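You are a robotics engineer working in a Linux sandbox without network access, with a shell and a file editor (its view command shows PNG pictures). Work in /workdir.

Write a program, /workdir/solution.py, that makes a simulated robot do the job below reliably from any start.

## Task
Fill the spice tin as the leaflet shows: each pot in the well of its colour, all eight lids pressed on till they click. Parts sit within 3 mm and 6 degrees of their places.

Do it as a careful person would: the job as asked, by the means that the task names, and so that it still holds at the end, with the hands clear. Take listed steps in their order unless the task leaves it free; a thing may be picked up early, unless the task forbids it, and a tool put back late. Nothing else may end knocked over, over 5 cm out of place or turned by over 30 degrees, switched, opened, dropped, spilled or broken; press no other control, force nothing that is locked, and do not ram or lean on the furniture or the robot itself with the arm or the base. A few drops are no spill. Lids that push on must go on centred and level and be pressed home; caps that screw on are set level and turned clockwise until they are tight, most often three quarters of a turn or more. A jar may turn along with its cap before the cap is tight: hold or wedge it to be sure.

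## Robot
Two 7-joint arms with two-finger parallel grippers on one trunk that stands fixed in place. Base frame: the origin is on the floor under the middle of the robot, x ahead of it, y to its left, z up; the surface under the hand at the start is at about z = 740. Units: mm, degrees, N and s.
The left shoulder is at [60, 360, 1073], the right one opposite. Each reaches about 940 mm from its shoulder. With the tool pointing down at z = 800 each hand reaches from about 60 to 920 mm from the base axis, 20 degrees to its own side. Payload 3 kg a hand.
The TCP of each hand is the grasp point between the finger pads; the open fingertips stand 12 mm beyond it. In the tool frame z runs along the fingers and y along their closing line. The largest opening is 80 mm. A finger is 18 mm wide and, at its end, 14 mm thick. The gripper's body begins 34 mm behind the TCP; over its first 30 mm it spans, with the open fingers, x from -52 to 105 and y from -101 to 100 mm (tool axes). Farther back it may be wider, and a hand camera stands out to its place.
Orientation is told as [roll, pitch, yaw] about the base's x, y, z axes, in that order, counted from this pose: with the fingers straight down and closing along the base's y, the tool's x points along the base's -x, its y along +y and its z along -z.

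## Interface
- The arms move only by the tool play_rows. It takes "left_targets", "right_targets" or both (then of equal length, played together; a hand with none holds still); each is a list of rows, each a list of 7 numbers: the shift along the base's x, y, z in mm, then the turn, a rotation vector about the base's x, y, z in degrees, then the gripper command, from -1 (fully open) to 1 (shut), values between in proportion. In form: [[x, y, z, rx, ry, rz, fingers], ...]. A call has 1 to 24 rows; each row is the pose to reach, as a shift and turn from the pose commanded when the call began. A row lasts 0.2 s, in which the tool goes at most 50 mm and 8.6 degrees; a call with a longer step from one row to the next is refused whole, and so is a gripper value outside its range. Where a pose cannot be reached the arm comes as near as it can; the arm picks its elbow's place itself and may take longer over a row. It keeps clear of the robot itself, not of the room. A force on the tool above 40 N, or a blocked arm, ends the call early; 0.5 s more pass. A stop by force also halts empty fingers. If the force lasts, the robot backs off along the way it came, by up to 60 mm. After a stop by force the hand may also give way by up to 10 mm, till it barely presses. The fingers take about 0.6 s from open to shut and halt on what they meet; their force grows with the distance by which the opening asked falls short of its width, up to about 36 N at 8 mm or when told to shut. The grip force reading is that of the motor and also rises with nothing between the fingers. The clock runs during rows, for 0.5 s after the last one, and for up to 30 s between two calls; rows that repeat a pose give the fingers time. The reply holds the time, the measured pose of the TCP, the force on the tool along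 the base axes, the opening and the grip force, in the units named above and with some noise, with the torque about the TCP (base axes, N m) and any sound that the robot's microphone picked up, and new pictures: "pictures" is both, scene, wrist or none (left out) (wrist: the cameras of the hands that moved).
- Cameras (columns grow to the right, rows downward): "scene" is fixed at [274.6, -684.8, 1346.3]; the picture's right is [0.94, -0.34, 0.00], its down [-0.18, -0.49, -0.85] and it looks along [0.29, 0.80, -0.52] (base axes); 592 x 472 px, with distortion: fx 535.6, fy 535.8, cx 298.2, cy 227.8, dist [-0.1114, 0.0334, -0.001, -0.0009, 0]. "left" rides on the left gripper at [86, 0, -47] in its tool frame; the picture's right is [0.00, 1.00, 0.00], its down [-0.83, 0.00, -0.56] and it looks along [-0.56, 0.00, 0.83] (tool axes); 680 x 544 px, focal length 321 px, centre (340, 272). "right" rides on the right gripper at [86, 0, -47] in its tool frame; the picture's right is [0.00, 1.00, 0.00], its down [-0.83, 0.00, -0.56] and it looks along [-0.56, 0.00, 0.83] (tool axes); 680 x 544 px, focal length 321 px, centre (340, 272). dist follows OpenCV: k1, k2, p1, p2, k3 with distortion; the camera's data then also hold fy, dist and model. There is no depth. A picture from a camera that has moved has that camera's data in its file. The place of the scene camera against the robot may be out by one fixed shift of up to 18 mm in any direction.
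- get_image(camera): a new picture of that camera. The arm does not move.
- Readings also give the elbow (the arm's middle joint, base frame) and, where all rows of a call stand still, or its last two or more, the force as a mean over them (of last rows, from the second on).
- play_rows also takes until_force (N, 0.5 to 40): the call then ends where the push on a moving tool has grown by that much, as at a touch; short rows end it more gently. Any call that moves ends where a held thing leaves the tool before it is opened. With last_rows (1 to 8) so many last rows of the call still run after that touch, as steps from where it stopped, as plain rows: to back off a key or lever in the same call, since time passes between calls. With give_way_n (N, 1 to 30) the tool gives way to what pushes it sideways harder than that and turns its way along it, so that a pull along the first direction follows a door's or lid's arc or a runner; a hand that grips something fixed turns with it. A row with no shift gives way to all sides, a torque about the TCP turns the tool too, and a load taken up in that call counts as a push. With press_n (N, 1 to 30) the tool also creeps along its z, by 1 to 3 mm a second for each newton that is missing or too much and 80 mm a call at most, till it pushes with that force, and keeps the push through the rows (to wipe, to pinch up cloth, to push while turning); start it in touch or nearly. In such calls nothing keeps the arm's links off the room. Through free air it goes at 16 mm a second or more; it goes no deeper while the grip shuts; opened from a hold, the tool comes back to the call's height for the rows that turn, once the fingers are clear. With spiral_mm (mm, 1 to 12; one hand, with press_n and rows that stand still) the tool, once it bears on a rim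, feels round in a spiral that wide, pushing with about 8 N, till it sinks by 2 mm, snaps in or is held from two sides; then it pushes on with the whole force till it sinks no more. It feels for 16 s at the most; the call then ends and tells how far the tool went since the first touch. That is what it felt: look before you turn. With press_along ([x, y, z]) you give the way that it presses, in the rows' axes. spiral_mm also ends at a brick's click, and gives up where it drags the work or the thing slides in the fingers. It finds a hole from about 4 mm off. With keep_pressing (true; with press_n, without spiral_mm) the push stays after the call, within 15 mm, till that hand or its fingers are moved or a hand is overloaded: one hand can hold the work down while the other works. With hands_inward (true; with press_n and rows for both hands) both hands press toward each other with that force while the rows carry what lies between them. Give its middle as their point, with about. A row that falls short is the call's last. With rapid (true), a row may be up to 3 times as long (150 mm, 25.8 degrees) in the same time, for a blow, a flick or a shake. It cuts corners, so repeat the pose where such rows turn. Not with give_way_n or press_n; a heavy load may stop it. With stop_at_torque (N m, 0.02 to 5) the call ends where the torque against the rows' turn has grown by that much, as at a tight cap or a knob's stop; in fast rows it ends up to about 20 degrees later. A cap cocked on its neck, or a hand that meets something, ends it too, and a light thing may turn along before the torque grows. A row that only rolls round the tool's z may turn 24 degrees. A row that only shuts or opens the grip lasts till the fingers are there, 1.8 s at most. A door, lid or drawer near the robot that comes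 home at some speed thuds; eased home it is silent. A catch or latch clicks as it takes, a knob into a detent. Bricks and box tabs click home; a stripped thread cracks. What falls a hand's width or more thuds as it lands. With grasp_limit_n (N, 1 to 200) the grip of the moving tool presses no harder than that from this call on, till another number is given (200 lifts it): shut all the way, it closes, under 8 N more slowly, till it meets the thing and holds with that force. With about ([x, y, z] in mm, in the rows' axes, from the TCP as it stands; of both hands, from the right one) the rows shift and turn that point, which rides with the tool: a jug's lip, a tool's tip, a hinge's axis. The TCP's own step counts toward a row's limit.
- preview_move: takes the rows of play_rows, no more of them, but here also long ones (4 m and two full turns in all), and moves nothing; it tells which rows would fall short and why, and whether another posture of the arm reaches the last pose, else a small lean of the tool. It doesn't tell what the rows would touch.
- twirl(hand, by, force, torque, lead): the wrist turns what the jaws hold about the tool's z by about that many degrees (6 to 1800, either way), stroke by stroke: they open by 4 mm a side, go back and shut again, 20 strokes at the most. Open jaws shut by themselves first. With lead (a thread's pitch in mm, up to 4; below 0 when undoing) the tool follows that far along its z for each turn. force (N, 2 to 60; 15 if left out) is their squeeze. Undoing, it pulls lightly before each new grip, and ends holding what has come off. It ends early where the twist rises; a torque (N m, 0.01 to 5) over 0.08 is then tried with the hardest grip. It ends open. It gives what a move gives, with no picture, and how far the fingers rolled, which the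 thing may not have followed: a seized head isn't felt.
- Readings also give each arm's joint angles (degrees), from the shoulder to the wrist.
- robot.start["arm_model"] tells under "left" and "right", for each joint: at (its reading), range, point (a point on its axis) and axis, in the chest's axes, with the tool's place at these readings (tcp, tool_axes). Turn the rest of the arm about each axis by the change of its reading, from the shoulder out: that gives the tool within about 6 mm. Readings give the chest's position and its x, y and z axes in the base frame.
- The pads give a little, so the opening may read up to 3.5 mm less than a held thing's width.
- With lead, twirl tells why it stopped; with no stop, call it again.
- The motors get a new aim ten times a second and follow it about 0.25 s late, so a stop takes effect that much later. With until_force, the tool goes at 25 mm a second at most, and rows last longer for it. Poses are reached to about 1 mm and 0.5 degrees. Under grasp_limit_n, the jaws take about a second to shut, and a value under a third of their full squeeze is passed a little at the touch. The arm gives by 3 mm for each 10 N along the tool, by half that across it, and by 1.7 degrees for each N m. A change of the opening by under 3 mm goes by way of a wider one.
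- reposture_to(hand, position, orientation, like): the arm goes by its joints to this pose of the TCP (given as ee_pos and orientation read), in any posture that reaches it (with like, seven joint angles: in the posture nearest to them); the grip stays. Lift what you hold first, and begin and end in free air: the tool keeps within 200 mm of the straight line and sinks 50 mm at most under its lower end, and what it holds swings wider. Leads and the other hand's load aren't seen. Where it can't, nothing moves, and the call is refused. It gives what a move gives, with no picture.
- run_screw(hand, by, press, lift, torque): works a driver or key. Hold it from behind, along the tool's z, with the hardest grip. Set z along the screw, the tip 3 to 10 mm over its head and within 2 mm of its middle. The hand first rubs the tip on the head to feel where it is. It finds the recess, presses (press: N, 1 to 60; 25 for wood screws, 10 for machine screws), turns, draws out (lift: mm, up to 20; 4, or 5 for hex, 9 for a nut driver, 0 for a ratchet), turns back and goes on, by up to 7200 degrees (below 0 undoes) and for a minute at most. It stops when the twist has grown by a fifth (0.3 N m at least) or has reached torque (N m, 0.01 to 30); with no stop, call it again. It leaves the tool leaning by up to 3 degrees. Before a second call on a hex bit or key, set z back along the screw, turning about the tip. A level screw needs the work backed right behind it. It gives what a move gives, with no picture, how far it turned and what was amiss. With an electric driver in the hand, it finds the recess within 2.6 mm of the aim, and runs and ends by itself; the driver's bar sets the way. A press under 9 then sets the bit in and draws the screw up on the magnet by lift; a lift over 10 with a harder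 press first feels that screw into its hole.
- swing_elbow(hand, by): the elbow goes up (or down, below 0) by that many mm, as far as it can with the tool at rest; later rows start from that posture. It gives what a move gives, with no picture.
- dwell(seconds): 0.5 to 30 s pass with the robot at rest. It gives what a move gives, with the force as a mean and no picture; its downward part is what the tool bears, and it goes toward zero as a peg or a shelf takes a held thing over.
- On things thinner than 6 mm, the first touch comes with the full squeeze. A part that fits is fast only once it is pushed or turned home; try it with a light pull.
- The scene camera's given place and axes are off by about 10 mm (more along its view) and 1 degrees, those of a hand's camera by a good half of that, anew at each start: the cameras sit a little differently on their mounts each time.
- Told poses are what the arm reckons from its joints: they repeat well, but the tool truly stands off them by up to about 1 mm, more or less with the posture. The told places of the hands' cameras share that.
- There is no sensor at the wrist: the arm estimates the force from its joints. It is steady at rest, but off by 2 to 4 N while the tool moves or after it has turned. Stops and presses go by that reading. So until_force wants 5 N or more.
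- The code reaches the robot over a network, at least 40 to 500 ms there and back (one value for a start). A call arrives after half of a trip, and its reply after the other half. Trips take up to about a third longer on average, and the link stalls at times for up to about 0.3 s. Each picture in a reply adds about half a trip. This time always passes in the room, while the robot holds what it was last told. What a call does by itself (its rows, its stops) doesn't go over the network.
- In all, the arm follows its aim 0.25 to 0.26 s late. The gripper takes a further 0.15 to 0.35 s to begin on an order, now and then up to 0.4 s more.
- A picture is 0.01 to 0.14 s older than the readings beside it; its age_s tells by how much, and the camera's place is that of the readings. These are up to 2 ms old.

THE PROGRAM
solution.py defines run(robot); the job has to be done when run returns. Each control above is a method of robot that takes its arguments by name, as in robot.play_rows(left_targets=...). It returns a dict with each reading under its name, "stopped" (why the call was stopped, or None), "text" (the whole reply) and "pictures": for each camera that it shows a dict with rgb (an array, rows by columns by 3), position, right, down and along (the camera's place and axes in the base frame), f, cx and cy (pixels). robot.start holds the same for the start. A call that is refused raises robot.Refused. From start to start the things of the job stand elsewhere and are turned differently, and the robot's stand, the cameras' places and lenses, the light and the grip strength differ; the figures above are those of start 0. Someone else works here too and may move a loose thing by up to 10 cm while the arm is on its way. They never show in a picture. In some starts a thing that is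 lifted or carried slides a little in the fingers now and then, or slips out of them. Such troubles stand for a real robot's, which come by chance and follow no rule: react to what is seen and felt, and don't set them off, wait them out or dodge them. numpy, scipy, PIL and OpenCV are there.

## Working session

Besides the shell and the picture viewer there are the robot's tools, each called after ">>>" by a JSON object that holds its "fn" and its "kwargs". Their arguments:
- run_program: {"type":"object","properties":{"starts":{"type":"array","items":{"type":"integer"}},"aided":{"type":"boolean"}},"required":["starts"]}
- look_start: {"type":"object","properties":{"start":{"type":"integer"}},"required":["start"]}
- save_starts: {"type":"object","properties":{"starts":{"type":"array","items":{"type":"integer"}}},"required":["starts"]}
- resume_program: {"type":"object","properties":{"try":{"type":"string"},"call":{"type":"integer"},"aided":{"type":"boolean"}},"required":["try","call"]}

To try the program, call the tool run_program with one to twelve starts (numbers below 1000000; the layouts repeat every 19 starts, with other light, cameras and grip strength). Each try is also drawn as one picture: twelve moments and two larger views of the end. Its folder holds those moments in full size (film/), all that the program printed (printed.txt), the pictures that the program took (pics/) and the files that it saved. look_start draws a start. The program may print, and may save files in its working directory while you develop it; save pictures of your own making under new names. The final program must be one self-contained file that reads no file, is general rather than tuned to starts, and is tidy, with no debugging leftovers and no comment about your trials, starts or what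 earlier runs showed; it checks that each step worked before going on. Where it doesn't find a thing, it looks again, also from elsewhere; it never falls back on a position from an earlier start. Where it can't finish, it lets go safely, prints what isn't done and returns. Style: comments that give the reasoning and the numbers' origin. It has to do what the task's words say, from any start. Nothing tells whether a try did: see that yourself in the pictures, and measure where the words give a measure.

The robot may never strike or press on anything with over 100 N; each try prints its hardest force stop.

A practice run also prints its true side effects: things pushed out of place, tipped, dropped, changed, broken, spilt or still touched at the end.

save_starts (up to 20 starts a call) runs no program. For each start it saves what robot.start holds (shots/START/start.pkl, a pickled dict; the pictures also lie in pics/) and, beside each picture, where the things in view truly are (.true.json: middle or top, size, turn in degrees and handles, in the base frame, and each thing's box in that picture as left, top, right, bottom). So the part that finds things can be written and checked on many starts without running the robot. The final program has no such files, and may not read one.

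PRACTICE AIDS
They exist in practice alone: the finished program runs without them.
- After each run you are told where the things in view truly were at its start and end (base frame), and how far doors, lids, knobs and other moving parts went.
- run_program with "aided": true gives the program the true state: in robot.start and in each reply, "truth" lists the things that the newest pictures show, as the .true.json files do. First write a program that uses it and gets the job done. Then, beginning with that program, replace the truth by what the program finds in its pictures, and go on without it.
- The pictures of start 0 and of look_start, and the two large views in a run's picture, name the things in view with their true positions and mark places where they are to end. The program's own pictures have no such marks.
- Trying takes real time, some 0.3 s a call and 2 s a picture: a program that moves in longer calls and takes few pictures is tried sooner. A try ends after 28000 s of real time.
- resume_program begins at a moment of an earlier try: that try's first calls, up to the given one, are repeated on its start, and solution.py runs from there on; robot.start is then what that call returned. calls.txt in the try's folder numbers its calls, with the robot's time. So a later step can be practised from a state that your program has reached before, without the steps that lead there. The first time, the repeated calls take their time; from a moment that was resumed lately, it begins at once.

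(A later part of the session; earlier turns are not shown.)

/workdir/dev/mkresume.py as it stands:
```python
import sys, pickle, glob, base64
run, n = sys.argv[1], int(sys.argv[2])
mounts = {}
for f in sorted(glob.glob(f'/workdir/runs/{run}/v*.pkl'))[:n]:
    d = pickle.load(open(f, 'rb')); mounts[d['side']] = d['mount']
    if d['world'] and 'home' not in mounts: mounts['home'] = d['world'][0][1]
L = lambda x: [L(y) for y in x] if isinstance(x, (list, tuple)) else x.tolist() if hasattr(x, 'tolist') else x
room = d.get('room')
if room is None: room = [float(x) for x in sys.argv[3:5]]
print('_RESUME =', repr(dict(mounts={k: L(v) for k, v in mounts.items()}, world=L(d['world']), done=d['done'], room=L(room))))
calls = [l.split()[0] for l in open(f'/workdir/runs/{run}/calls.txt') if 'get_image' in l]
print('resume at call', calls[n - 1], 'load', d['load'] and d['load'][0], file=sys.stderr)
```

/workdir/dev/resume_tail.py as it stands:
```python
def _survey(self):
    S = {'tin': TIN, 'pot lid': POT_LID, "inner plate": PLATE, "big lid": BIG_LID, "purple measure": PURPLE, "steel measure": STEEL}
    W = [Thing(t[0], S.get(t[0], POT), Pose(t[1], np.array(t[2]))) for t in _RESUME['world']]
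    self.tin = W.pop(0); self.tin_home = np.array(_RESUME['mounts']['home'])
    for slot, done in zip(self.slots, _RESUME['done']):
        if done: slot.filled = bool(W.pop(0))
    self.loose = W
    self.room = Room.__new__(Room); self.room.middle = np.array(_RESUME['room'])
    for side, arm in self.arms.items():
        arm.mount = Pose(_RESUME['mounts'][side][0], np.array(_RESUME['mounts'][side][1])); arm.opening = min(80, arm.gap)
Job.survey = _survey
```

```bash
cd /workdir && wc -l src/*.py dev/*.py && cat build.sh && cat src/a_model.py
```

```text
   212 src/a_model.py
   193 src/b_vision.py
   221 src/c_find.py
   162 src/d_plan.py
   115 src/e_arm.py
   516 src/f_job.py
    29 dev/cal1.py
    15 dev/col.py
    72 dev/collect.py
    74 dev/debug_tail.py
    45 dev/dv.py
    10 dev/ed.py
    37 dev/fcal.py
     9 dev/fcal2.py
    20 dev/fing.py
    34 dev/fing2.py
    49 dev/meas.py
    12 dev/mkresume.py
    22 dev/opt.py
    49 dev/opt2.py
    57 dev/p2.py
    35 dev/p3.py
    54 dev/prof.py
    11 dev/resume_tail.py
    27 dev/rz.py
    49 dev/rzm.py
    10 dev/slides.py
  1419 dev/sol.py
    25 dev/td.py
    13 dev/tm.py
    30 dev/tp.py
  3626 total
#!/bin/sh
cd /workdir; cat src/[a-z]_*.py > dev/sol.py
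if [ "$1" = final ]; then cp dev/sol.py solution.py; else cat dev/sol.py dev/debug_tail.py > solution.py; fi
if [ "$1" = resume ]; then shift; python3 dev/mkresume.py "$@" >> solution.py; cat dev/resume_tail.py >> solution.py; fi
python3 -m py_compile solution.py
"""Fill the spice tin: seven pots, their lids, the inner plate, two measures, the big lid.

Every part is described by a few upright tubes. That one description gives the outline that
is fitted to the hand cameras' pictures, tells what hides what, and is the obstacle that the
grasp planner keeps the hand off. Units: mm, degrees, N.
"""
import contextlib
import copy
import itertools

import cv2
import numpy as np
from scipy.optimize import least_squares, linear_sum_assignment
from scipy.spatial.transform import Rotation

# ------------------------------------------------------------------------------ geometry

X, Y, Z = np.eye(3)


def unit(v):
    return v / np.maximum(np.linalg.norm(v, axis=-1, keepdims=True), 1e-9)


def turn(vector):
    """The rotation matrix of a rotation vector in degrees."""
    return Rotation.from_rotvec(vector, degrees=True).as_matrix()


def turn_vector(matrix):
    return Rotation.from_matrix(matrix).as_rotvec(degrees=True)


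def heading(v):
    return np.degrees(np.arctan2(v[1], v[0]))


def towards(angle):
    """The level unit vector of a heading (or of an array of them)."""
    a = np.radians(angle)
    return np.stack([np.cos(a), np.sin(a), 0 * a], axis=-1)


def wrap(angle):
    return (angle + 180) % 360 - 180


def apart(a, b):
    """The distance of two points as seen from above."""
    return np.hypot(a[0] - b[0], a[1] - b[1])


class Pose:
    def __init__(self, p=(0, 0, 0), R=np.eye(3)):
        self.p, self.R = np.array(p, float), R

    def __matmul__(self, other):
        return Pose(self.apply(other.p), self.R @ other.R)

    def apply(self, points):
        return np.asarray(points) @ self.R.T + self.p

    def local(self, points):
        return (np.asarray(points) - self.p) @ self.R

    def inverse(self):
        return Pose(-self.p @ self.R, self.R.T)

    def shifted(self, by):
        return Pose(self.p + by, self.R)

    def at_height(self, z):
        return self.shifted((z - self.p[2]) * Z)

    @property
    def tilt(self):
        return np.degrees(np.arccos(np.clip(self.R[2, 2], -1, 1)))

    @property
    def yaw(self):
        """The turn about the vertical that is left when the tilt is taken out."""
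        R = self.R
        return heading((R[0, 0] + R[1, 1], R[1, 0] - R[0, 1]))


def upright(p, yaw=0.0):
    return Pose(p, turn(yaw * Z))


# ----------------------------------------------------------------------------- the parts
# Sizes are measured by triangulation in calibrated hand-camera pictures. A part's origin is
# the middle of its foot (of the bowl's foot for a measure), with z up.

TABLE = 740.0
BOARD = TABLE + 12          # top of the grey board on which most parts lie


def tube(outer, bottom, top, inner=0.0, at=(0, 0)):
    return at[0], at[1], inner, outer, bottom, top


class Shape:
    """Tubes are solid and show edges, blocks are only solid, lines are only edges."""

    def __init__(self, tubes=(), blocks=(), lines=()):
        self.tubes, self.blocks = np.reshape(tubes, (-1, 6)), np.reshape(blocks, (-1, 6))
        self.solids = np.r_[self.tubes, self.blocks]
        points, tangents = [], []
        for x, y, inner, outer, bottom, top in tubes:
            for r, z in ((outer, top), (outer, bottom), (inner, top)):
                angles = np.linspace(0, 360, int(10 * np.sqrt(r)), endpoint=False)
                points.append((x, y, z) + r * towards(angles))
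                tangents.append(towards(angles + 90))
        for a, b in np.reshape(lines, (-1, 2, 3)):
            count = max(3, int(np.linalg.norm(b - a) / 2))
            points.append(np.linspace(a, b, count + 2)[1:-1])
            tangents.append(np.tile(unit(b - a), (count, 1)))
        self.points, self.tangents = np.vstack(points), np.vstack(tangents)
        self.radius = np.hypot(*self.points[:, :2].T).max()
        self.height = self.points[:, 2].max()
        self.round = not self.solids[:, :2].any()
        self.large = self.radius > 90

    def edges(self, eye):
        """Edge points and their directions, with the flanks that the tubes show to this eye."""
        tall = self.tubes[self.tubes[:, 5] - self.tubes[:, 4] > 9]
        centre, radius = tall[:, :2], tall[:, 3:4]
        sight = eye[:2] - centre
        cosine = np.minimum(radius / np.linalg.norm(sight, axis=1, keepdims=True), 1)
        foot = centre + radius * cosine * unit(sight)
        side = radius * np.sqrt(1 - cosine ** 2) * unit(sight)[:, ::-1] * (1, -1)
        flanks = [np.c_[foot + sign * side, tall[:, 4] * (1 - k) + tall[:, 5] * k][cosine[:, 0] < 0.8]
                  for sign in (-1, 1) for k in (0.2, 0.4, 0.6, 0.8)]
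        flanks = np.vstack(flanks)
        return np.r_[self.points, flanks], np.r_[self.tangents, np.tile(Z, (len(flanks), 1))]

    def hides(self, points, eye):
        """Which of the points lie behind one of the solids, seen from the eye."""
        x, y, inner, outer, bottom, top = self.solids.T[:, :, None]
        skin = 0.3                                  # a solid must not hide its own edges
        dx, dy, dz = (eye - points).T + 1e-6
        px, py = points[:, 0] - x, points[:, 1] - y
        ends = np.sort([(bottom + skin - points[:, 2]) / dz, (top - skin - points[:, 2]) / dz], 0)
        ends = np.clip(ends, 0, 1)
        nearest = np.clip(-(px * dx + py * dy) / (dx * dx + dy * dy), *ends)
        closest = np.hypot(px + nearest * dx, py + nearest * dy)
        farthest = np.hypot(px + ends * dx, py + ends * dy).max(0)
        return ((ends[1] > ends[0]) & (closest < outer - skin) & (farthest > inner + skin)).any(0)


def measure_shape(radius, floor, height):
    """A tapered bowl with a flat handle, 10 wide, that ends 88 from the bowl's middle along x."""
    return Shape([tube(radius, height - 0.1, height, radius - 1.45), tube(floor, 0, 1.5)],
                 [tube(radius - 0.5, 2, height, radius - 1.45)]
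                 + [tube(5, height - 2.5, height, at=(x, 0)) for x in np.linspace(radius + 4, 83, 13)],
                 [((radius, y, height), (88, y, height)) for y in (-5, 5)]
                 + [((88, -5, height), (88, 5, height))])


# The wells' places, as on the leaflet; the tin's key points along its y.
WELLS = {"salt": np.zeros(3)}
WELLS.update({name: 64 * towards(angle) for name, angle in (
    ("chilli", 0), ("turmeric", 60), ("mustard", 120), ("curry leaf", 180), ("dal", 240), ("cumin", 300))})
WELL_FLOOR, LEDGE, BIG_LID_SEAT, RIM = 4.0, 62.0, 67.0, 76.0       # above the tin's foot
LID_SEAT, PLATE_TOP = 32.0, 3.6                                     # above a pot's, the plate's
PURPLE_RING, STEEL_RING = (-36, 42), (-36, -42)

TIN = Shape([tube(99.7, 0, RIM, 96.9), tube(97, LEDGE - 3, LEDGE, 93.3)]
            + [tube(29.9, WELL_FLOOR, 14.1, 27.2, at) for at in WELLS.values()],
            [tube(6, LEDGE, 74, at=(0, 93))])
POT = Shape([tube(24.7, 1.6, 37.9, 23.2), tube(23.2, 30, 35.3)], [tube(24.7, 1.6, 35)])
POT_LID = Shape([tube(27.5, 0.4, 8.5), tube(6.8, 9, 20.6), tube(8.5, 20.6, 22.9), tube(7.1, 21, 24.1)])
PLATE = Shape([tube(95.8, 0, PLATE_TOP), tube(8.6, PLATE_TOP, 16), tube(11, 16, 20.5),
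               tube(23.6, PLATE_TOP, 7.8, 20.8, PURPLE_RING), tube(18.1, PLATE_TOP, 7.7, 15.4, STEEL_RING)]
              + [tube(2.5, PLATE_TOP, 16.5, at=(38, y + side)) for y in (-42, 42) for side in (-9.2, 9.2)],
              lines=[((x, 86, PLATE_TOP), (x, 95, PLATE_TOP)) for x in (-6, 6)])
PURPLE, STEEL = measure_shape(20, 14.7, 14.9), measure_shape(14.1, 9.8, 11.1)
BIG_LID = Shape([tube(102.4, 0, 12.3), tube(93.8, 12.3, 19.5), tube(90.8, 17, 22.2),
                 tube(11.9, 22.2, 39), tube(15, 39, 45)])


class Thing:
    def __init__(self, name, shape, pose):
        self.name, self.shape, self.pose = name, shape, pose

    def at(self, pose):
        twin = copy.copy(self)
        twin.pose = pose
        return twin

    @property
    def middle(self):
        return self.pose.apply(self.shape.height / 2 * Z)


# ------------------------------------------------------------------------------ the hand
# Hand poses use the frame in which the orientation readings are zero: z runs from the
# fingertips up to the wrist, y along the closing line, and the camera stands out along -x.

FINGERTIP = 12.0


def slab(x0, x1, y0, y1, z):
    return [(x0, y0, z), (x1, y0, z), (x1, y1, z), (x0, y1, z)]


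def finger_pieces(gap):
    """Each piece is the hull of a lower and an upper rectangle."""
    levels = [slab(-9, 9, 0, 14, -FINGERTIP), slab(-9, 9, 0, 15.5, 6),
              slab(-10.5, 10.5, 5, 26.5, 21), slab(-10.5, 10.5, 0, 26.5, 34)]
    finger = np.array([a + b for a, b in zip(levels, levels[1:])]) + gap / 2 * Y
    return np.r_[finger, finger * (1, -1, 1)]
```

```bash
cd /workdir && cat src/b_vision.py
```

```text
# -------------------------------------------------------------------------------- vision

CAMERA_AXES = turn(-34.2 * Y) @ np.array([Y, X, -Z]).T      # right, down, along in the hand
NOMINAL_MOUNT = Pose((-86, 0, 47), CAMERA_AXES)


def sample(image, pixels):
    pixels = np.asarray(pixels, np.float32)
    grid = pixels.reshape(-1, pixels.shape[-2], 2)
    values = cv2.remap(image, grid, None, cv2.INTER_LINEAR, borderMode=cv2.BORDER_REPLICATE)
    return values.reshape(pixels.shape[:-1] + image.shape[2:])


def edge_field(image):
    """Cosine and sine of twice the gradient's angle, fading where there is only grain.

    Faint edges (glass) thus count as much as strong ones, and clutter averages to zero.
    """
    gx, gy = (cv2.Sobel(image, cv2.CV_32F, *order) / 8 for order in ((1, 0), (0, 1)))
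    xx, yy, xy = (cv2.transform(a * b, np.ones((1, 3))) for a, b in ((gx, gx), (gy, gy), (gx, gy)))
    return np.dstack([xx - yy, 2 * xy]) / (xx + yy + 8)[..., None]


class View:
    """One hand-camera picture with the place from which it was taken."""

    def __init__(self, picture, tcp, gap, mount):
        self.rgb = picture["rgb"]
        self.image = cv2.GaussianBlur(self.rgb.astype(np.float32), (0, 0), 0.6)
        self.field = edge_field(self.image)
        self.focal = picture["f"]
        self.centre = np.array([picture["cx"], picture["cy"]]) - 0.5
        # The picture's axes are told more finely than the hand's orientation.
        axes = turn(turn_vector(np.transpose([picture[key] for key in ("right", "down", "along")])))
        self.hand, self.gap = Pose(tcp, axes @ CAMERA_AXES.T), gap
        self.set_mount(mount)

    def set_mount(self, mount):
        self.camera = self.hand @ mount
        self.free = np.zeros(self.rgb.shape[:2], np.uint8)
        self.free[1:-1, 1:-1] = 1
        palm = np.array(slab(-20, 20, -101, 101, 34) + slab(-20, 20, -101, 101, 50))
        for piece in (*finger_pieces(self.gap), palm):
            corners = np.int32(self.project(self.hand.apply(piece)))
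            cv2.fillConvexPoly(self.free, cv2.convexHull(corners), 0)
        self.free = cv2.erode(self.free, np.ones((7, 7)))

    def project(self, points):
        q = self.camera.local(points)
        return q[..., :2] / np.maximum(q[..., 2:], 1) * self.focal + self.centre

    def shows(self, points, others=()):
        """Which points are in the picture, clear of the fingers and of the other things."""
        seen = sample(self.free, self.project(points)) > 0
        for other in others:
            if seen.any():
                seen[seen] = ~other.shape.hides(other.pose.local(points[seen]), other.pose.local(self.camera.p))
        return seen

    def without(self, things):
        """A copy that is blind along these things' edges, so that they cannot pass for another's."""
        twin = copy.copy(self)
        twin.free = self.free.copy()
        for thing in things:
            points, tangents = outline(thing, self, things)
            strokes = self.project(thing.pose.apply(points[:, None] + tangents[:, None] * [[-2.5], [2.5]]))
            cv2.polylines(twin.free, list(np.int32(strokes.round())), False, 0, 2)
        return twin

    def normals(self, points, tangents):
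        """Where edge points fall in the picture, and the direction across the edge there."""
        pixels = self.project(points)
        return pixels, unit(self.project(points + 0.1 * tangents) - pixels)[..., ::-1] * (1, -1)

    def edginess(self, points, tangents):
        """From 1 where the picture has an edge along the tangent to -1 where it runs across."""
        pixels, normals = self.normals(points, tangents)
        field, nx, ny = sample(self.field, pixels), normals[..., 0], normals[..., 1]
        return field[..., 0] * (nx * nx - ny * ny) + field[..., 1] * 2 * nx * ny

    def nearest_edges(self, pixels, normals, width):
        """Signed distance along each normal to a strong edge near by, and how sure that is."""
        steps = np.arange(-width - 1, width + 1.1, 0.5)
        profile = sample(self.image, pixels[:, None] + normals[:, None] * steps[:, None])
        slope = np.linalg.norm(profile[:, 2:] - profile[:, :-2], axis=2)
        before, here, after, steps = slope[:, :-2], slope[:, 1:-1], slope[:, 2:], steps[2:-2]
        sure = ((here >= before) & (here > after)) * here ** 2 / (here ** 2 + 36)
        best = np.arange(len(pixels)), np.argmax(sure * here ** 0.3 / (1 + (steps / width) ** 2), 1)
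        bend = np.minimum(before - 2 * here + after, -1e-3)[best]
        return steps[best[1]] + 0.25 * (before - after)[best] / bend, sure[best]

    def from_above(self, corner, size, z, step=1.0):
        """The picture laid flat on the level z (rows along x), and where it is valid."""
        K = np.array([[self.focal, 0, self.centre[0]], [0, self.focal, self.centre[1]], Z])
        H = K @ self.camera.R.T @ np.c_[step * Y, step * X, (*corner, z) - self.camera.p]
        flat = [cv2.warpPerspective(image, H, (size[1], size[0]), flags=cv2.WARP_INVERSE_MAP | 1)
                for image in (self.image, self.free)]
        depth = H[2, 0] * np.arange(size[1]) + H[2, 1] * np.arange(size[0])[:, None] + H[2, 2]
        return flat[0], (flat[1] > 0) & (depth > 0)


def outline(thing, view, others=()):
    """The thing's edge points and tangents that this view shows, in the thing's frame."""
    points, tangents = thing.shape.edges(thing.pose.local(view.camera.p))
    seen = view.shows(thing.pose.apply(points), [thing, *others])
    return points[seen], tangents[seen]


def support(thing, views, others=()):
    """How well the pictures bear out the thing's outline: about 0.7 if true, 0 by chance."""
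    total, count = 0.0, 30              # so a few lucky points prove nothing
    for view in views:
        points, tangents = outline(thing, view, others)
        if len(points):
            total += view.edginess(thing.pose.apply(points), tangents @ thing.pose.R.T).sum()
            count += len(points)
    return total / count


def best_of(thing, poses, views, others=()):
    """The thing at that one of many poses, all near its present one, that fits the views best."""
    R, p = np.array([pose.R.T for pose in poses]), np.array([pose.p for pose in poses])
    total = np.zeros(len(poses))
    for view in views:
        points, tangents = outline(thing, view, others)
        if len(points):
            total += view.edginess(points @ R + p[:, None], tangents @ R).sum(1)
    return thing.at(poses[np.argmax(total)])


# How far a fit may be expected to move a thing: mm along, then degrees about x, y and z.
FLAT = (10, 10, 0, 0, 0, 10)
FREE = (10, 10, 10, 15, 15, 15)


def fit(thing, views, others=(), freedom=FREE, widths=(4, 3, 2, 1.5, 1.5), axes=np.eye(3)):
    """The thing moved so that its outline lies on the pictures' edges (robust Gauss-Newton).

    Edges are sought within each of the widths (pixels) in turn; freedom counts in the axes.
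    """
    scale = np.kron(np.eye(2), axes) * np.r_[freedom[:3], np.radians(freedom[3:])]
    moved = np.zeros(6)
    for width in widths:
        pivot = thing.middle
        rows = []
        for view in views:
            points, tangents = outline(thing, view, others)
            if not len(points):
                continue
            points = thing.pose.apply(points)
            pixels, normals = view.normals(points, tangents @ thing.pose.R.T)
            q = view.camera.local(points)
            # Pixels that an edge moves along its normal for each mm that its point moves.
            gain = np.c_[normals, -(normals * q[:, :2]).sum(1) / q[:, 2]] * view.focal / q[:, 2:]
            gain = gain @ view.camera.R.T
            rows.append(np.c_[np.c_[gain, np.cross(points - pivot, gain)] @ scale,
                              np.transpose(view.nearest_edges(pixels, normals, width))])
        if not rows:
            break
        rows = np.vstack(rows)
        J, miss, sure, step = rows[:, :6], rows[:, 6], rows[:, 7], np.zeros(6)
        for _ in range(6):
            weighted = J.T * sure / (1 + ((miss - J @ step) / (0.35 * width)) ** 2)
            step = np.linalg.solve(weighted @ J + np.eye(6), weighted @ miss - moved)
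        moved += step
        shift, spin = np.split(scale @ step, 2)
        thing = thing.at(Pose(pivot + shift, turn(np.degrees(spin))) @ thing.pose.shifted(-pivot))
    return thing


# Edges of a wide-open finger (pad, its border with the metal, the metal's outline), measured
# with a camera whose mount was known from a bundle adjustment.
FINGER_EDGES = np.array([
    [(-6.0, 1.0, -11.9), (-6.0, 8.5, -11.9)], [(-8.68, 9.39, -11.6), (-9.03, 9.34, 5.6)],
    [(-8.0, 8.0, 5.8), (8.0, 8.0, 5.8)], [(8.75, 1.0, 5.34), (8.75, 7.6, 5.34)],
    [(-8.77, 14.17, -11.0), (-8.78, 14.48, 5.0)], [(-9.03, 16.27, 6.82), (-10.21, 24.22, 20.55)],
    [(9.03, 8.72, 7.12), (9.9, 15.17, 18.35)]]) + 40 * Y
OPEN_FINGERS = Shape(lines=np.r_[FINGER_EDGES, FINGER_EDGES * (1, -1, 1)])


def find_mount(views):
    """The camera's true pose in the hand, from where its open fingers appear in the views."""
    fixed = [copy.copy(view) for view in views]
    for view in fixed:
        view.camera, view.free = NOMINAL_MOUNT, np.pad(np.ones_like(view.free)[4:-4, 4:-4], 4)
    # A mount is off by some 3 mm across the view and 5 mm along it: search four times as far.
    across, along = np.arange(-13, 13, 0.8), np.arange(-21, 21, 1.5)
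    shifts = [Pose(CAMERA_AXES @ shift) for shift in itertools.product(across, across, along)]
    fingers = best_of(Thing("fingers", OPEN_FINGERS, Pose()), shifts, fixed[:3])
    fingers = fit(fingers, fixed, freedom=(3, 3, 3, 1, 1, 1), widths=(5, 4, 3, 2, 1.5, 1.5))
    return fingers.pose.inverse() @ NOMINAL_MOUNT, support(fingers, fixed)
```

```bash
cd /workdir && cat src/c_find.py
```

```text
# ----------------------------------------------------------------------- finding the parts

# Support of true parts is 0.6 to 0.85; that of a part's outline on a look-alike is under 0.6.
CLEAR, LIKELY, FAINT = 0.7, 0.5, 0.35


def ring_centres(view, radius, z):
    """Where the view shows something like a circle of this radius on the level z, and how well."""
    step = 1.0 if radius < 50 else 2.0
    corner = view.camera.p[:2] - 400 * step ** 0.5          # farther off, the view is too slanting
    flat, valid = view.from_above(corner, (int(800 / step ** 0.5),) * 2, z, step)
    field = edge_field(flat) * valid[..., None]
    half = int(radius / step) + 3
    rows, columns = np.mgrid[-half:half + 1, -half:half + 1]
    ring = np.exp(-(np.hypot(rows, columns) - radius / step) ** 2 / 1.5)
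    angle = 2 * np.arctan2(rows, columns)
    score = sum(cv2.filter2D(field[..., i], -1, wave(angle) * ring / ring.sum(), borderType=cv2.BORDER_CONSTANT)
                for i, wave in enumerate((np.cos, np.sin)))
    peaks = np.argwhere((score == cv2.dilate(score, np.ones((21, 21)))) & (score > 0.2))
    return [(score[tuple(peak)], np.r_[corner + step * peak, z]) for peak in peaks]


def explains(thing, eye, centre):
    """Whether a circle seen from the eye about this centre is just one of the thing's own."""
    tubes = thing.shape.tubes
    axis_points = thing.pose.apply(np.linspace(tubes[:, [0, 1, 4]], tubes[:, [0, 1, 5]], 4))
    return np.linalg.norm(np.cross(axis_points - eye, unit(centre - eye)), axis=-1).min() < 9


def nearest_views(views, point, others=(), count=4):
    """The nearest views, those first in which the point's surroundings are free to see."""
    around = point + 20 * towards(np.arange(0, 360, 45))
    return sorted(views, key=lambda view: np.linalg.norm(view.camera.p - point)
                  - 400 * view.shows(around, others).mean())[:count]


def spun(thing, views, others=()):
    """The thing turned about its own axis to where its outline fits best."""
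    if thing.shape.round:
        return thing
    # A measure across the board's edge (12 high, 88 from the bowl) slopes by up to 9 degrees.
    slopes = (0, -4.5, 4.5, -9, 9) if thing.shape in (PURPLE, STEEL) else (0,)
    turns = Rotation.from_euler("ZY", list(itertools.product(range(360), slopes)), degrees=True)
    return best_of(thing, [thing.pose @ Pose(R=R) for R in turns.as_matrix()], views, others)


def settle(thing, views, others=(), tipped=True):
    """The best fit near the thing's pose, and its support: flat on table or board, else leaning."""
    eye, top = views[0].camera.p, thing.shape.tubes[0, 5] * Z
    sight = thing.pose.apply(top) - eye
    results = []
    for level in (TABLE, BOARD):
        foot = eye + sight * (level + top[2] - eye[2]) / sight[2] - top
        flat = fit(thing.at(upright(foot, thing.pose.yaw)), views, others, FLAT)
        results.append((flat, support(flat, views, others)))
    starts = [thing] if max(value for _, value in results) < CLEAR else []
    if tipped and starts:
        # Try it tipped every way about the circle that was seen, nearer and farther as well.
        shifts = [rise * sight / sight[2] + (dx, dy, 0)
                  for rise in range(-9, 10, 3) for dx in (-1.5, 0, 1.5) for dy in (-1.5, 0, 1.5)]
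        leaning = []
        for tilt, angle in itertools.product((12, 24), range(0, 360, 45)):
            pose = Pose(eye + sight, turn(tilt * towards(angle))) @ upright(-top, thing.pose.yaw)
            leaning.append(best_of(thing.at(pose), [pose.shifted(by) for by in shifts], views, others))
        starts += sorted(leaning, key=lambda start: -support(start, views, others))[:3]
    for start in starts:
        free = fit(start, views, others)
        results.append((free, support(free, views, others) - 0.04))     # freedom alone gains this much
    return max(results, key=lambda result: result[1])


def search(shapes, views, others=(), levels=((TABLE + BOARD) / 2,)):
    """One thing for each of the shapes, as far as the views show them, none of them an 'other'.

    Each sighting of a shape's main circle is fitted in several views. Clear cases are taken
    at once; the doubtful rest is then also tried tipped, and competes by support.
    """
    wanted, found = list(shapes), []
    sightings = [(value, shape, view.camera.p, centre)
                 for shape in dict.fromkeys(shapes) for view in views for level in levels
                 for value, centre in ring_centres(view, shape.tubes[0, 3], level + shape.tubes[0, 5])]
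    sightings.sort(key=lambda sighting: -sighting[0])

    def take(thing):
        middle = thing.middle
        if thing.shape in wanted and not any(np.linalg.norm(middle - old.middle) < 22
                                             for old in (*found, *others) if old.shape is not TIN):
            wanted.remove(thing.shape)
            found.append(thing)

    for tipped in (False, True):
        doubtful = []
        for _, shape, eye, centre in sightings:
            known, tried = [*others, *found], [thing for thing, _ in doubtful if thing.shape is shape]
            if shape not in wanted or len(tried) > 24 or any(explains(old, eye, centre) for old in known):
                continue
            if sum(explains(old, eye, centre) for old in tried) > 1:
                continue
            known = [old for old in known if apart(old.pose.p, centre) < old.shape.radius + shape.radius + 90]
            near = nearest_views(views, centre, known)
            slope = (centre - eye) / (centre - eye)[2]
            poses = [Pose(centre - shape.tubes[0, 5] * Z + rise * slope) for rise in range(-12, 13)]
            thing = best_of(Thing("", shape, poses[12]), poses, near, known)
            thing, value = settle(spun(thing, near, known), near, known, tipped)
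            if value > CLEAR:
                take(thing)
            else:
                doubtful.append((thing, value))
    for thing, value in sorted(doubtful, key=lambda result: -result[1]):
        if value > LIKELY:
            take(thing)
    return found


def simplest(guesses, views, others=()):
    """Of fits with ever more freedom, a later one wins only if it fits clearly better."""
    values = [support(guess, views, others) - 0.07 * rank for rank, guess in enumerate(guesses)]
    return guesses[np.argmax(values)]


def in_the_hand(load, view):
    """The load as the view shows it: as it was or slid down, else shifted and swung between the pads."""
    held = load.at(view.hand @ load.pose)
    closing, axis = view.hand.R[:, 1], held.pose.R[:, 2]
    axes = np.c_[np.cross(closing, axis), closing, axis]
    guesses = []
    for shift, swing in ((0, 0), (2, 3), (7, 21)):
        swung = [view.hand @ Pose(R=turn(angle * Y)) @ load.pose for angle in range(-swing, swing + 1, 3)]
        slides = itertools.product(np.arange(-shift, shift + 0.1, 0.5), [-0.5, 0, 0.5], np.arange(-14, 3, 0.5))
        slides = np.array(list(slides)) @ axes.T
        start = max((best_of(held, [pose.shifted(by) for by in slides], [view]) for pose in swung),
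                    key=lambda guess: support(guess, [view]))
        guesses.append(fit(start, [view], (), (shift, 0.3, 3, 0.3, swing, 3), (6, 4, 3, 2, 2), axes))
    return simplest(guesses, [view])


def in_or_askew(due, views, others):
    """The part that the views show where this one is due, in its seat or askew on it, or None."""
    shifts = list(itertools.product(np.arange(-7, 7.1), np.arange(-7, 7.1), np.arange(0, 13, 1.5)))
    tilts = [0 * Z, *(7 * towards(np.arange(0, 360, 60))), *(15 * towards(np.arange(0, 360, 45)))]
    askew = []
    for tilt in tilts:
        start = due.at(Pose(due.pose.p, turn(tilt * min(1, 40 / due.shape.radius)) @ due.pose.R))
        askew.append(fit(best_of(start, [start.pose.shifted(by) for by in shifts], views, others), views, others))
    # An empty well's circles can give a tipped pot a support of 0.45, but not an upright one.
    blinkered = [view.without(others) for view in views]
    guesses = [guess for guess, least in ((fit(due, views, others, (2, 2, 0, 0, 0, 2), (6, 4, 3, 2)), FAINT),
                                          (max(askew, key=lambda guess: support(guess, blinkered, others)), LIKELY))
               if support(guess, blinkered, others) > least]
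    return simplest(guesses, views, others) if guesses else None


def colour_of(points, views, others):
    """Median red/green, blue/green and brightness (log scale) of the points in the views."""
    colours = [sample(view.image, view.project(points))[view.shows(points, others)] for view in views]
    red, green, blue = np.log(np.median(np.vstack([*colours, (128, 128, 128)]), 0) + 8)
    return np.array([red - green, blue - green, green / 2])


# Mean colour_of each spice and of each well's floor; light and camera change them by about 0.1.
SPICE_COLOURS = {"salt": (0, 0, 2.6), "chilli": (0.8, -0.15, 2.0), "turmeric": (0.3, -1.15, 2.45),
                 "mustard": (0.1, 0, 1.95), "curry leaf": (-0.2, -0.4, 2.2), "dal": (0.25, -0.8, 2.4),
                 "cumin": (0.15, -0.2, 2.15)}
WELL_COLOURS = {"salt": (0, 0, 2.5), "chilli": (0.55, -0.05, 2.05), "turmeric": (0.2, -1.15, 2.3),
                "mustard": (0, 0, 1.8), "curry leaf": (-0.55, -0.55, 2.2), "dal": (0.55, -0.5, 2.1),
                "cumin": (0.2, -0.1, 2.05)}
PATCH = 18 * towards(np.arange(0, 360, 10))         # inside a pot's or well's rim, outside a lid's knob


def name_pots(pots, names, views, others):
    """Give each pot one of the names, so that the spices' colours agree best over all."""
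    if not pots:
        return
    colours = [colour_of(pot.pose.apply(PATCH + 36.5 * Z), nearest_views(views, pot.middle), others) for pot in pots]
    misfit = [[np.sum((colour - SPICE_COLOURS[name]) ** 2) for name in names] for colour in colours]
    for i, j in zip(*linear_sum_assignment(misfit)):
        pots[i].name = names[j]


def turned_by_colour(tin, views, filled=()):
    """The wells' outline repeats every 60 degrees: take the turn at which their colours agree."""
    def misfit(pose):
        total = 0
        for name, at in WELLS.items():
            z, expected = (41, SPICE_COLOURS[name]) if name in filled else (8, WELL_COLOURS[name])
            total += np.sum((colour_of(pose.apply(at + PATCH + z * Z), views, [Thing("", TIN, pose)]) - expected) ** 2)
        return total
    return tin.at(min((tin.pose @ upright((0, 0, 0), yaw) for yaw in range(0, 360, 60)), key=misfit))


class Room:
    """The board, the wall at the table's left end and the leaflet that leans behind the board."""

    SIZE = np.array([335, 850])         # of the board, which lies square to the table

    def __init__(self, views, tin):
        corner, size = np.round(tin.pose.p[:2] - (330, 700)), (560, 1400)
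        boardlike = np.zeros(size, np.float32)
        for view in views:
            flat, valid = view.from_above(corner, size, BOARD)
            warmth = np.ma.array((flat[..., 0] - flat[..., 2]) / (flat[..., 0] + flat[..., 2] + 1), mask=~valid)
            # Grey board lies just in front of the tin, bare wood at the near end of this window.
            grey, wood = np.ma.median(warmth[165:225, 550:850]), np.ma.median(warmth[:70, 450:950])
            share = (warmth - grey) / (wood - grey)
            boardlike += np.ma.clip(1 - 3 * abs(share), -1, 1).filled(0)
        sums = cv2.boxFilter(boardlike, -1, tuple(self.SIZE[::-1]), anchor=(0, 0), borderType=cv2.BORDER_CONSTANT)
        self.middle = corner + np.unravel_index(np.argmax(sums), size) + self.SIZE / 2

    def off_board(self, points):
        """How far outside the board's outline the points are; negative inside."""
        return (abs(np.asarray(points)[..., :2] - self.middle) - self.SIZE / 2).max(-1)

    def clearance(self, points):
        x, y, z = np.moveaxis(points, -1, 0)
        # The leaflet's foot is at least 15 behind the board, and it leans back by 30 degrees.
        # The table, and with it the free room, ends 175 beyond the board.
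        back, left = self.middle + self.SIZE / 2
        return np.minimum.reduce([z - TABLE, np.maximum(z - BOARD, self.off_board(points) - 2),
                                  back + 15 + 0.57 * (z - TABLE) - x, left + 155 - y])
```

```bash
cd /workdir && cat src/d_plan.py src/e_arm.py
```

```text
# ------------------------------------------------------------------------------ planning

SHOULDERS = {"left": np.array([60.0, 360, 1073]), "right": np.array([60.0, -360, 1073])}
SIDES = {"left": 1, "right": -1}
PARKED = {side: np.array([340.0, sign * 370, 1080]) for side, sign in SIDES.items()}
ROOMY = 12.0        # a clearance beyond which more is no better


def hull_points(corners, spacing):
    """Points on the bottom and the sides of a piece given by its lower and upper rectangle."""
    corners = np.array(corners, float)

    def between(a, b):
        return np.linspace(a, b, int(np.ceil(np.linalg.norm(b - a, axis=-1).max() / spacing)) + 1)
    sides = [between(a, b) for level in between(corners[:4], corners[4:]) for a, b in zip(level, np.roll(level, 1, 0))]
    bottom = between(between(corners[0], corners[1]), between(corners[3], corners[2])).reshape(-1, 3)
    return np.unique(np.vstack([*sides, bottom]), axis=0)


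# Palm, cable box, camera and its stalk, each drawn 3 wider and 1 lower than measured.
BODY_PIECES = [slab(-23, 23, -104, 104, 33) + slab(-23, 23, -104, 104, 80),
               slab(25, 55, -21, 21, 44) + slab(25, 55, -21, 21, 83),
               slab(-111, -69, -16, 16, 47) + slab(-111, -69, -16, 16, 82),
               slab(-72, -28, -9, 9, 68) + slab(-72, -28, -9, 9, 69),
               slab(-35, 35, -104, 104, 88) + slab(-35, 35, -104, 104, 100)]
FINGER_POINTS = np.vstack([hull_points(piece, 5) for piece in finger_pieces(0.01)])
BODY_POINTS = np.vstack([hull_points(piece, 8) for piece in BODY_PIECES])


def hand_points(R, p, gaps):
    """Surface points of the hand for each of many poses and openings."""
    fingers = FINGER_POINTS + np.multiply.outer(gaps / 2, np.sign(FINGER_POINTS) * Y)
    R = np.swapaxes(R, 1, 2)
    return np.concatenate([fingers @ R, BODY_POINTS @ R], 1) + p[:, None]


def distance_to(thing, points, girth=0.0):
    """How far points (or level discs) are from the thing; what is under it counts as inside."""
    x, y, inner, outer, _, top = thing.shape.solids.T[:, :, None]
    px, py, pz = thing.pose.local(points).T
    radial = np.hypot(px - x, py - y)
    sideways = np.maximum(radial - outer, inner - radial) - girth
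    return np.maximum(np.maximum(sideways, pz - top).min(0), -pz - 12)


def clearance(R, p, gaps, things, room=None):
    """The hand's least distance from the things and the room, for each of many poses."""
    points = hand_points(R, p, gaps)
    least = np.full(len(p), ROOMY)
    if room:
        least = np.minimum(least, room.clearance(points).min(1))
    ceiling = max(thing.middle[2] + thing.shape.height for thing in things) + ROOMY
    owner, points = np.nonzero(points[..., 2] < ceiling)[0], points[points[..., 2] < ceiling]
    for thing in things:
        span = thing.shape.radius + 2 * ROOMY
        if apart(p.T, thing.middle).min() < span + 130:
            top = thing.shape.height + ROOMY
            near = (points @ thing.pose.R[:, 2] < thing.pose.p @ thing.pose.R[:, 2] + top)
            near[near] = apart(points[near].T, thing.middle) < span
            np.minimum.at(least, owner[near], distance_to(thing, points[near]))
    return least


def wrist_turn(side, yaw, p):
    """The last joint's angle (range -209 to 119) at which the hand has this yaw at this place."""
    return wrap(SIDES[side] * (yaw - heading((p - SHOULDERS[side]).T)) + 45) - 45


def strain(side, R, p, things=()):
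    """The cost of many hand poses for one arm: infinite where it cannot take them."""
    axis = R[:, :, 2]
    # By the arm model, the wrist lies 207 up the hand's axis and 88 from there toward the
    # shoulder, and gets 719 from the shoulder at the most.
    flange = p + 207 * axis
    back = SHOULDERS[side] - flange
    wrist = flange + 88 * unit(back - axis * (back * axis).sum(1, keepdims=True))
    stretch = np.linalg.norm(wrist - SHOULDERS[side], axis=1)
    twist = wrist_turn(side, heading((R[:, 0, 0] + R[:, 1, 1], R[:, 1, 0] - R[:, 0, 1])), p)
    possible = (stretch < 712) & (stretch > 240) & (twist > -188) & (twist < 98) & (axis[:, 2] > 0.6)
    possible &= apart(flange.T, PARKED[side] * (1, -1, 1)) > 290       # the other hand waits there
    for thing in things:
        possible &= distance_to(thing, wrist - 70 * Z, girth=90) > 0
    return np.where(possible, (np.maximum(stretch - 690, 0) / 14) ** 2 + (twist / 150) ** 2, np.inf)


class Grasps:
    """The ways to hold a shape, as arrays of hand poses in its frame.

    A hold is (point between the pads, lowest level for the fingertips, width, turns of the hand
    about the part's axis, greatest lean, reluctance). The hand leans only about its closing
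    line, so that the pads stay flat on the part.
    """

    def __init__(self, shape, *holds):
        rows = []
        for point, lowest, width, spins, most, reluctance in holds:
            for lean, spin in itertools.product(range(-most, most + 1, 5), spins):
                R, a = turn(spin * Z) @ turn(lean * Y), np.radians(abs(lean))
                p = point + R[:, 2] * (FINGERTIP + (lowest - point[2] + 9 * np.sin(a)) / np.cos(a))
                rows.append((R, p, float(width), lean, reluctance + abs(lean) / 9 + (lean / 20) ** 2))
        columns = [np.array(column) for column in zip(*rows)]
        fits = clearance(columns[0], columns[1], columns[2] + 4, [Thing("", shape, Pose())]) > 1.2
        self.R, self.p, self.width, self.lean, self.cost = (column[fits] for column in columns)

    def pose(self, i):
        return Pose(self.p[i], self.R[i])


ALL_ROUND = range(0, 360, 4)


def measure_grasps(shape):
    """By the handle if possible, else by the bowl, above the 4 mm ring that it goes into."""
    top, radius = shape.height, shape.tubes[0, 3]
    return Grasps(shape, ((0, 0, top - 1), 5.5, 2 * radius, ALL_ROUND, 45, 3),
                  *[((x, 0, top - 1), top - 7, 10, (0, 180), 35, x / 50) for x in (36, 48, 60, 76)])


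GRASPS = {POT: Grasps(POT, ((0, 0, 32), 25, 50, ALL_ROUND, 25, 0), ((0, 0, 35), 31, 50, ALL_ROUND, 0, 6)),
          POT_LID: Grasps(POT_LID, ((0, 0, 21.5), 11, 17, ALL_ROUND, 25, 0)),
          PLATE: Grasps(PLATE, ((0, 0, 18), 6, 22, ALL_ROUND, 20, 0)),
          BIG_LID: Grasps(BIG_LID, ((0, 0, 42), 31, 30, ALL_ROUND, 20, 0)),
          PURPLE: measure_grasps(PURPLE), STEEL: measure_grasps(STEEL)}
WIDE, NARROW = 18.0, 5.0        # how much wider than the part the fingers open: at ease, and when cramped


def pot_drop(lean):
    """The palm would meet the tin's rim: a pot is let go this high, already inside its well's ring."""
    return 5.5 + 0.32 * abs(lean)


def costs(R, p, gaps, things, room):
    """For each arm, the cost of many hand poses: strain, and nearness to anything."""
    by_side = {side: strain(side, R, p, things) for side in SIDES}
    usable = np.isfinite(np.minimum(*by_side.values()))
    nearness = np.full(len(p), np.inf)
    if usable.any():
        free = clearance(R[usable], p[usable], gaps[usable], things, room)
        nearness[usable] = np.where(free > 0.8, 8 / np.maximum(free, 0.8), np.inf)
    return {side: value + nearness for side, value in by_side.items()}


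def grasp_costs(thing, things, room, in_well=False):
    """The costs of all grasps of the thing where it is."""
    grasps = GRASPS[thing.shape]
    p = thing.pose.apply(grasps.p) + in_well * np.outer(pot_drop(grasps.lean), Z)
    return costs(thing.pose.R @ grasps.R, p, grasps.width + NARROW, things, room)


def best_carry(shape, here, there):
    """The cheapest (cost, side, grasp) that serves at both ends; a round part may end at any turn."""
    grasps, options = GRASPS[shape], []
    for side in SIDES:
        arrival = there[side].copy()
        if shape.round:
            for lean in np.unique(grasps.lean):
                arrival[grasps.lean == lean] = arrival[grasps.lean == lean].min()
        total = here[side] + arrival + grasps.cost
        options.append((total.min(), side, total.argmin()))
    return min(options)


# -------------------------------------------------------------------------------- motion

TRAVEL_LEVEL = BOARD + RIM + 14         # hand and load stay above this on their way


class Setback(Exception):
    """A step did not work out; the job can go on after a fresh look."""


class Arm:
    def __init__(self, robot, side, readings):
        self.robot, self.side, self.readings = robot, side, readings    # both arms share the readings
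        self.mount = NOMINAL_MOUNT
        self.opening = 80.0             # as commanded
        self.load = None                # the held thing, with its pose in the hand
        self.give = np.zeros(3)         # how far a press has left the hand behind its command
        self.clicked = False

    @property
    def pose(self):
        angles = self.readings[self.side + "_orientation"]
        return Pose(self.readings[self.side + "_ee_pos"], Rotation.from_euler("xyz", angles, degrees=True).as_matrix())

    @property
    def gap(self):
        return self.readings[self.side + "_finger_gap"]

    def call(self, control, **arguments):
        self.readings.update(getattr(self.robot, control)(**arguments))
        self.clicked |= "snap" in self.readings["text"]
        if self.load and (self.gap < 2 or "left the tool" in self.readings["text"]):
            self.load = None
            raise Setback("it slipped out of the fingers")

    def look(self):
        self.call("get_image", camera=self.side)
        return View(self.readings["pictures"][self.side], self.pose.p, self.gap, self.mount)

    def play(self, poses, **options):
        """One call of rows. They count from the measured pose, which also takes out any sag."""
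        start, self.give = self.pose.shifted(self.give), np.zeros(3)
        rows = [[*map(float, np.r_[pose.p - start.p, turn_vector(pose.R @ start.R.T)]), 1 - self.opening / 40]
                for pose in poses]
        try:
            self.call("play_rows", **{self.side + "_targets": rows}, **options)
        except self.robot.Refused as refusal:
            raise Setback(f"a move was refused ({refusal})") from refusal

    def set_opening(self, opening):
        self.opening = float(min(opening, 80))
        self.play([self.pose] * 2)

    def path(self, start, end, step):
        """Rows on the straight line, turning the way that the last joint has room for."""
        def angles(pose):
            yaw = heading(pose.p - SHOULDERS[self.side]) + SIDES[self.side] * wrist_turn(self.side, pose.yaw, pose.p)
            return np.r_[turn_vector(pose.R @ turn(-yaw * Z))[:2], yaw]
        first, last = angles(start), angles(end)
        count = int(max(np.linalg.norm(end.p - start.p) / step, np.linalg.norm(last - first) / 7)) + 1
        return [Pose(p, turn(a * (1, 1, 0)) @ turn(a * Z))
                for p, a in zip(np.linspace(start.p, end.p, count + 1), np.linspace(first, last, count + 1))][1:]

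    def move(self, *waypoints):
        """Through free air, more slowly with a load."""
        rows = [row for start, end in zip((self.pose, *waypoints), waypoints)
                for row in self.path(start, end, 25 if self.load else 40)]
        for i in range(0, len(rows), 12):
            self.play(rows[i:i + 12] + rows[-1:] * (i + 12 >= len(rows)))
            if self.readings["stopped"]:
                raise Setback(f"the {self.side} arm was stopped ({self.readings['stopped']})")
            if len(rows) > 4:
                self.keep_elbow_up()
        if np.linalg.norm(self.pose.p - rows[-1].p) > 5:
            raise Setback(f"the {self.side} arm fell short")

    def keep_elbow_up(self):
        """Left to itself the elbow drifts sideways, where it could meet the wall."""
        shoulder = SHOULDERS[self.side]
        sideways = towards(heading(self.pose.apply(207 * Z) - shoulder) + 90)
        if abs((self.readings[self.side + "_elbow"] - shoulder) @ sideways) > 55:
            with contextlib.suppress(self.robot.Refused):
                self.call("swing_elbow", hand=self.side, by=150)

    def over(self, pose):
        """The pose raised, if need be, until hand and load are above the tin."""
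        low = hand_points(pose.R[None], pose.p[None], np.array([max(self.gap, self.opening)]))[..., 2].min()
        if self.load:
            low = min(low, (pose @ self.load.pose).apply(self.load.shape.points)[:, 2].min())
        return pose.shifted(max(TRAVEL_LEVEL - low, 0) * Z)

    def travel(self, pose):
        """Straight up, then across to above the pose."""
        self.move(self.over(self.pose), self.over(pose))

    def feel_to(self, pose, force=8, step=5):
        """Go slowly toward the pose and stop at a touch; return how much of the way is left."""
        way = np.linalg.norm(pose.p - self.pose.p)
        self.play(self.path(self.pose, pose, max(step, way / 23)), until_force=force)
        rest = pose.p - self.pose.p
        if not self.readings["stopped"] and 1.5 < np.linalg.norm(rest) < 20:
            self.give = rest
        return np.linalg.norm(rest)

    def let_go(self):
        """Open just enough, rise, and return what was held, with its pose in the room."""
        thing, self.load = self.load.at(self.pose @ self.load.pose), None
        self.set_opening(self.gap + NARROW)
        self.move(self.over(self.pose.shifted(75 * Z)))
        return thing

    def park(self):
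        if np.linalg.norm(self.pose.p - PARKED[self.side]) > 10:
            self.travel(Pose(PARKED[self.side]))
```

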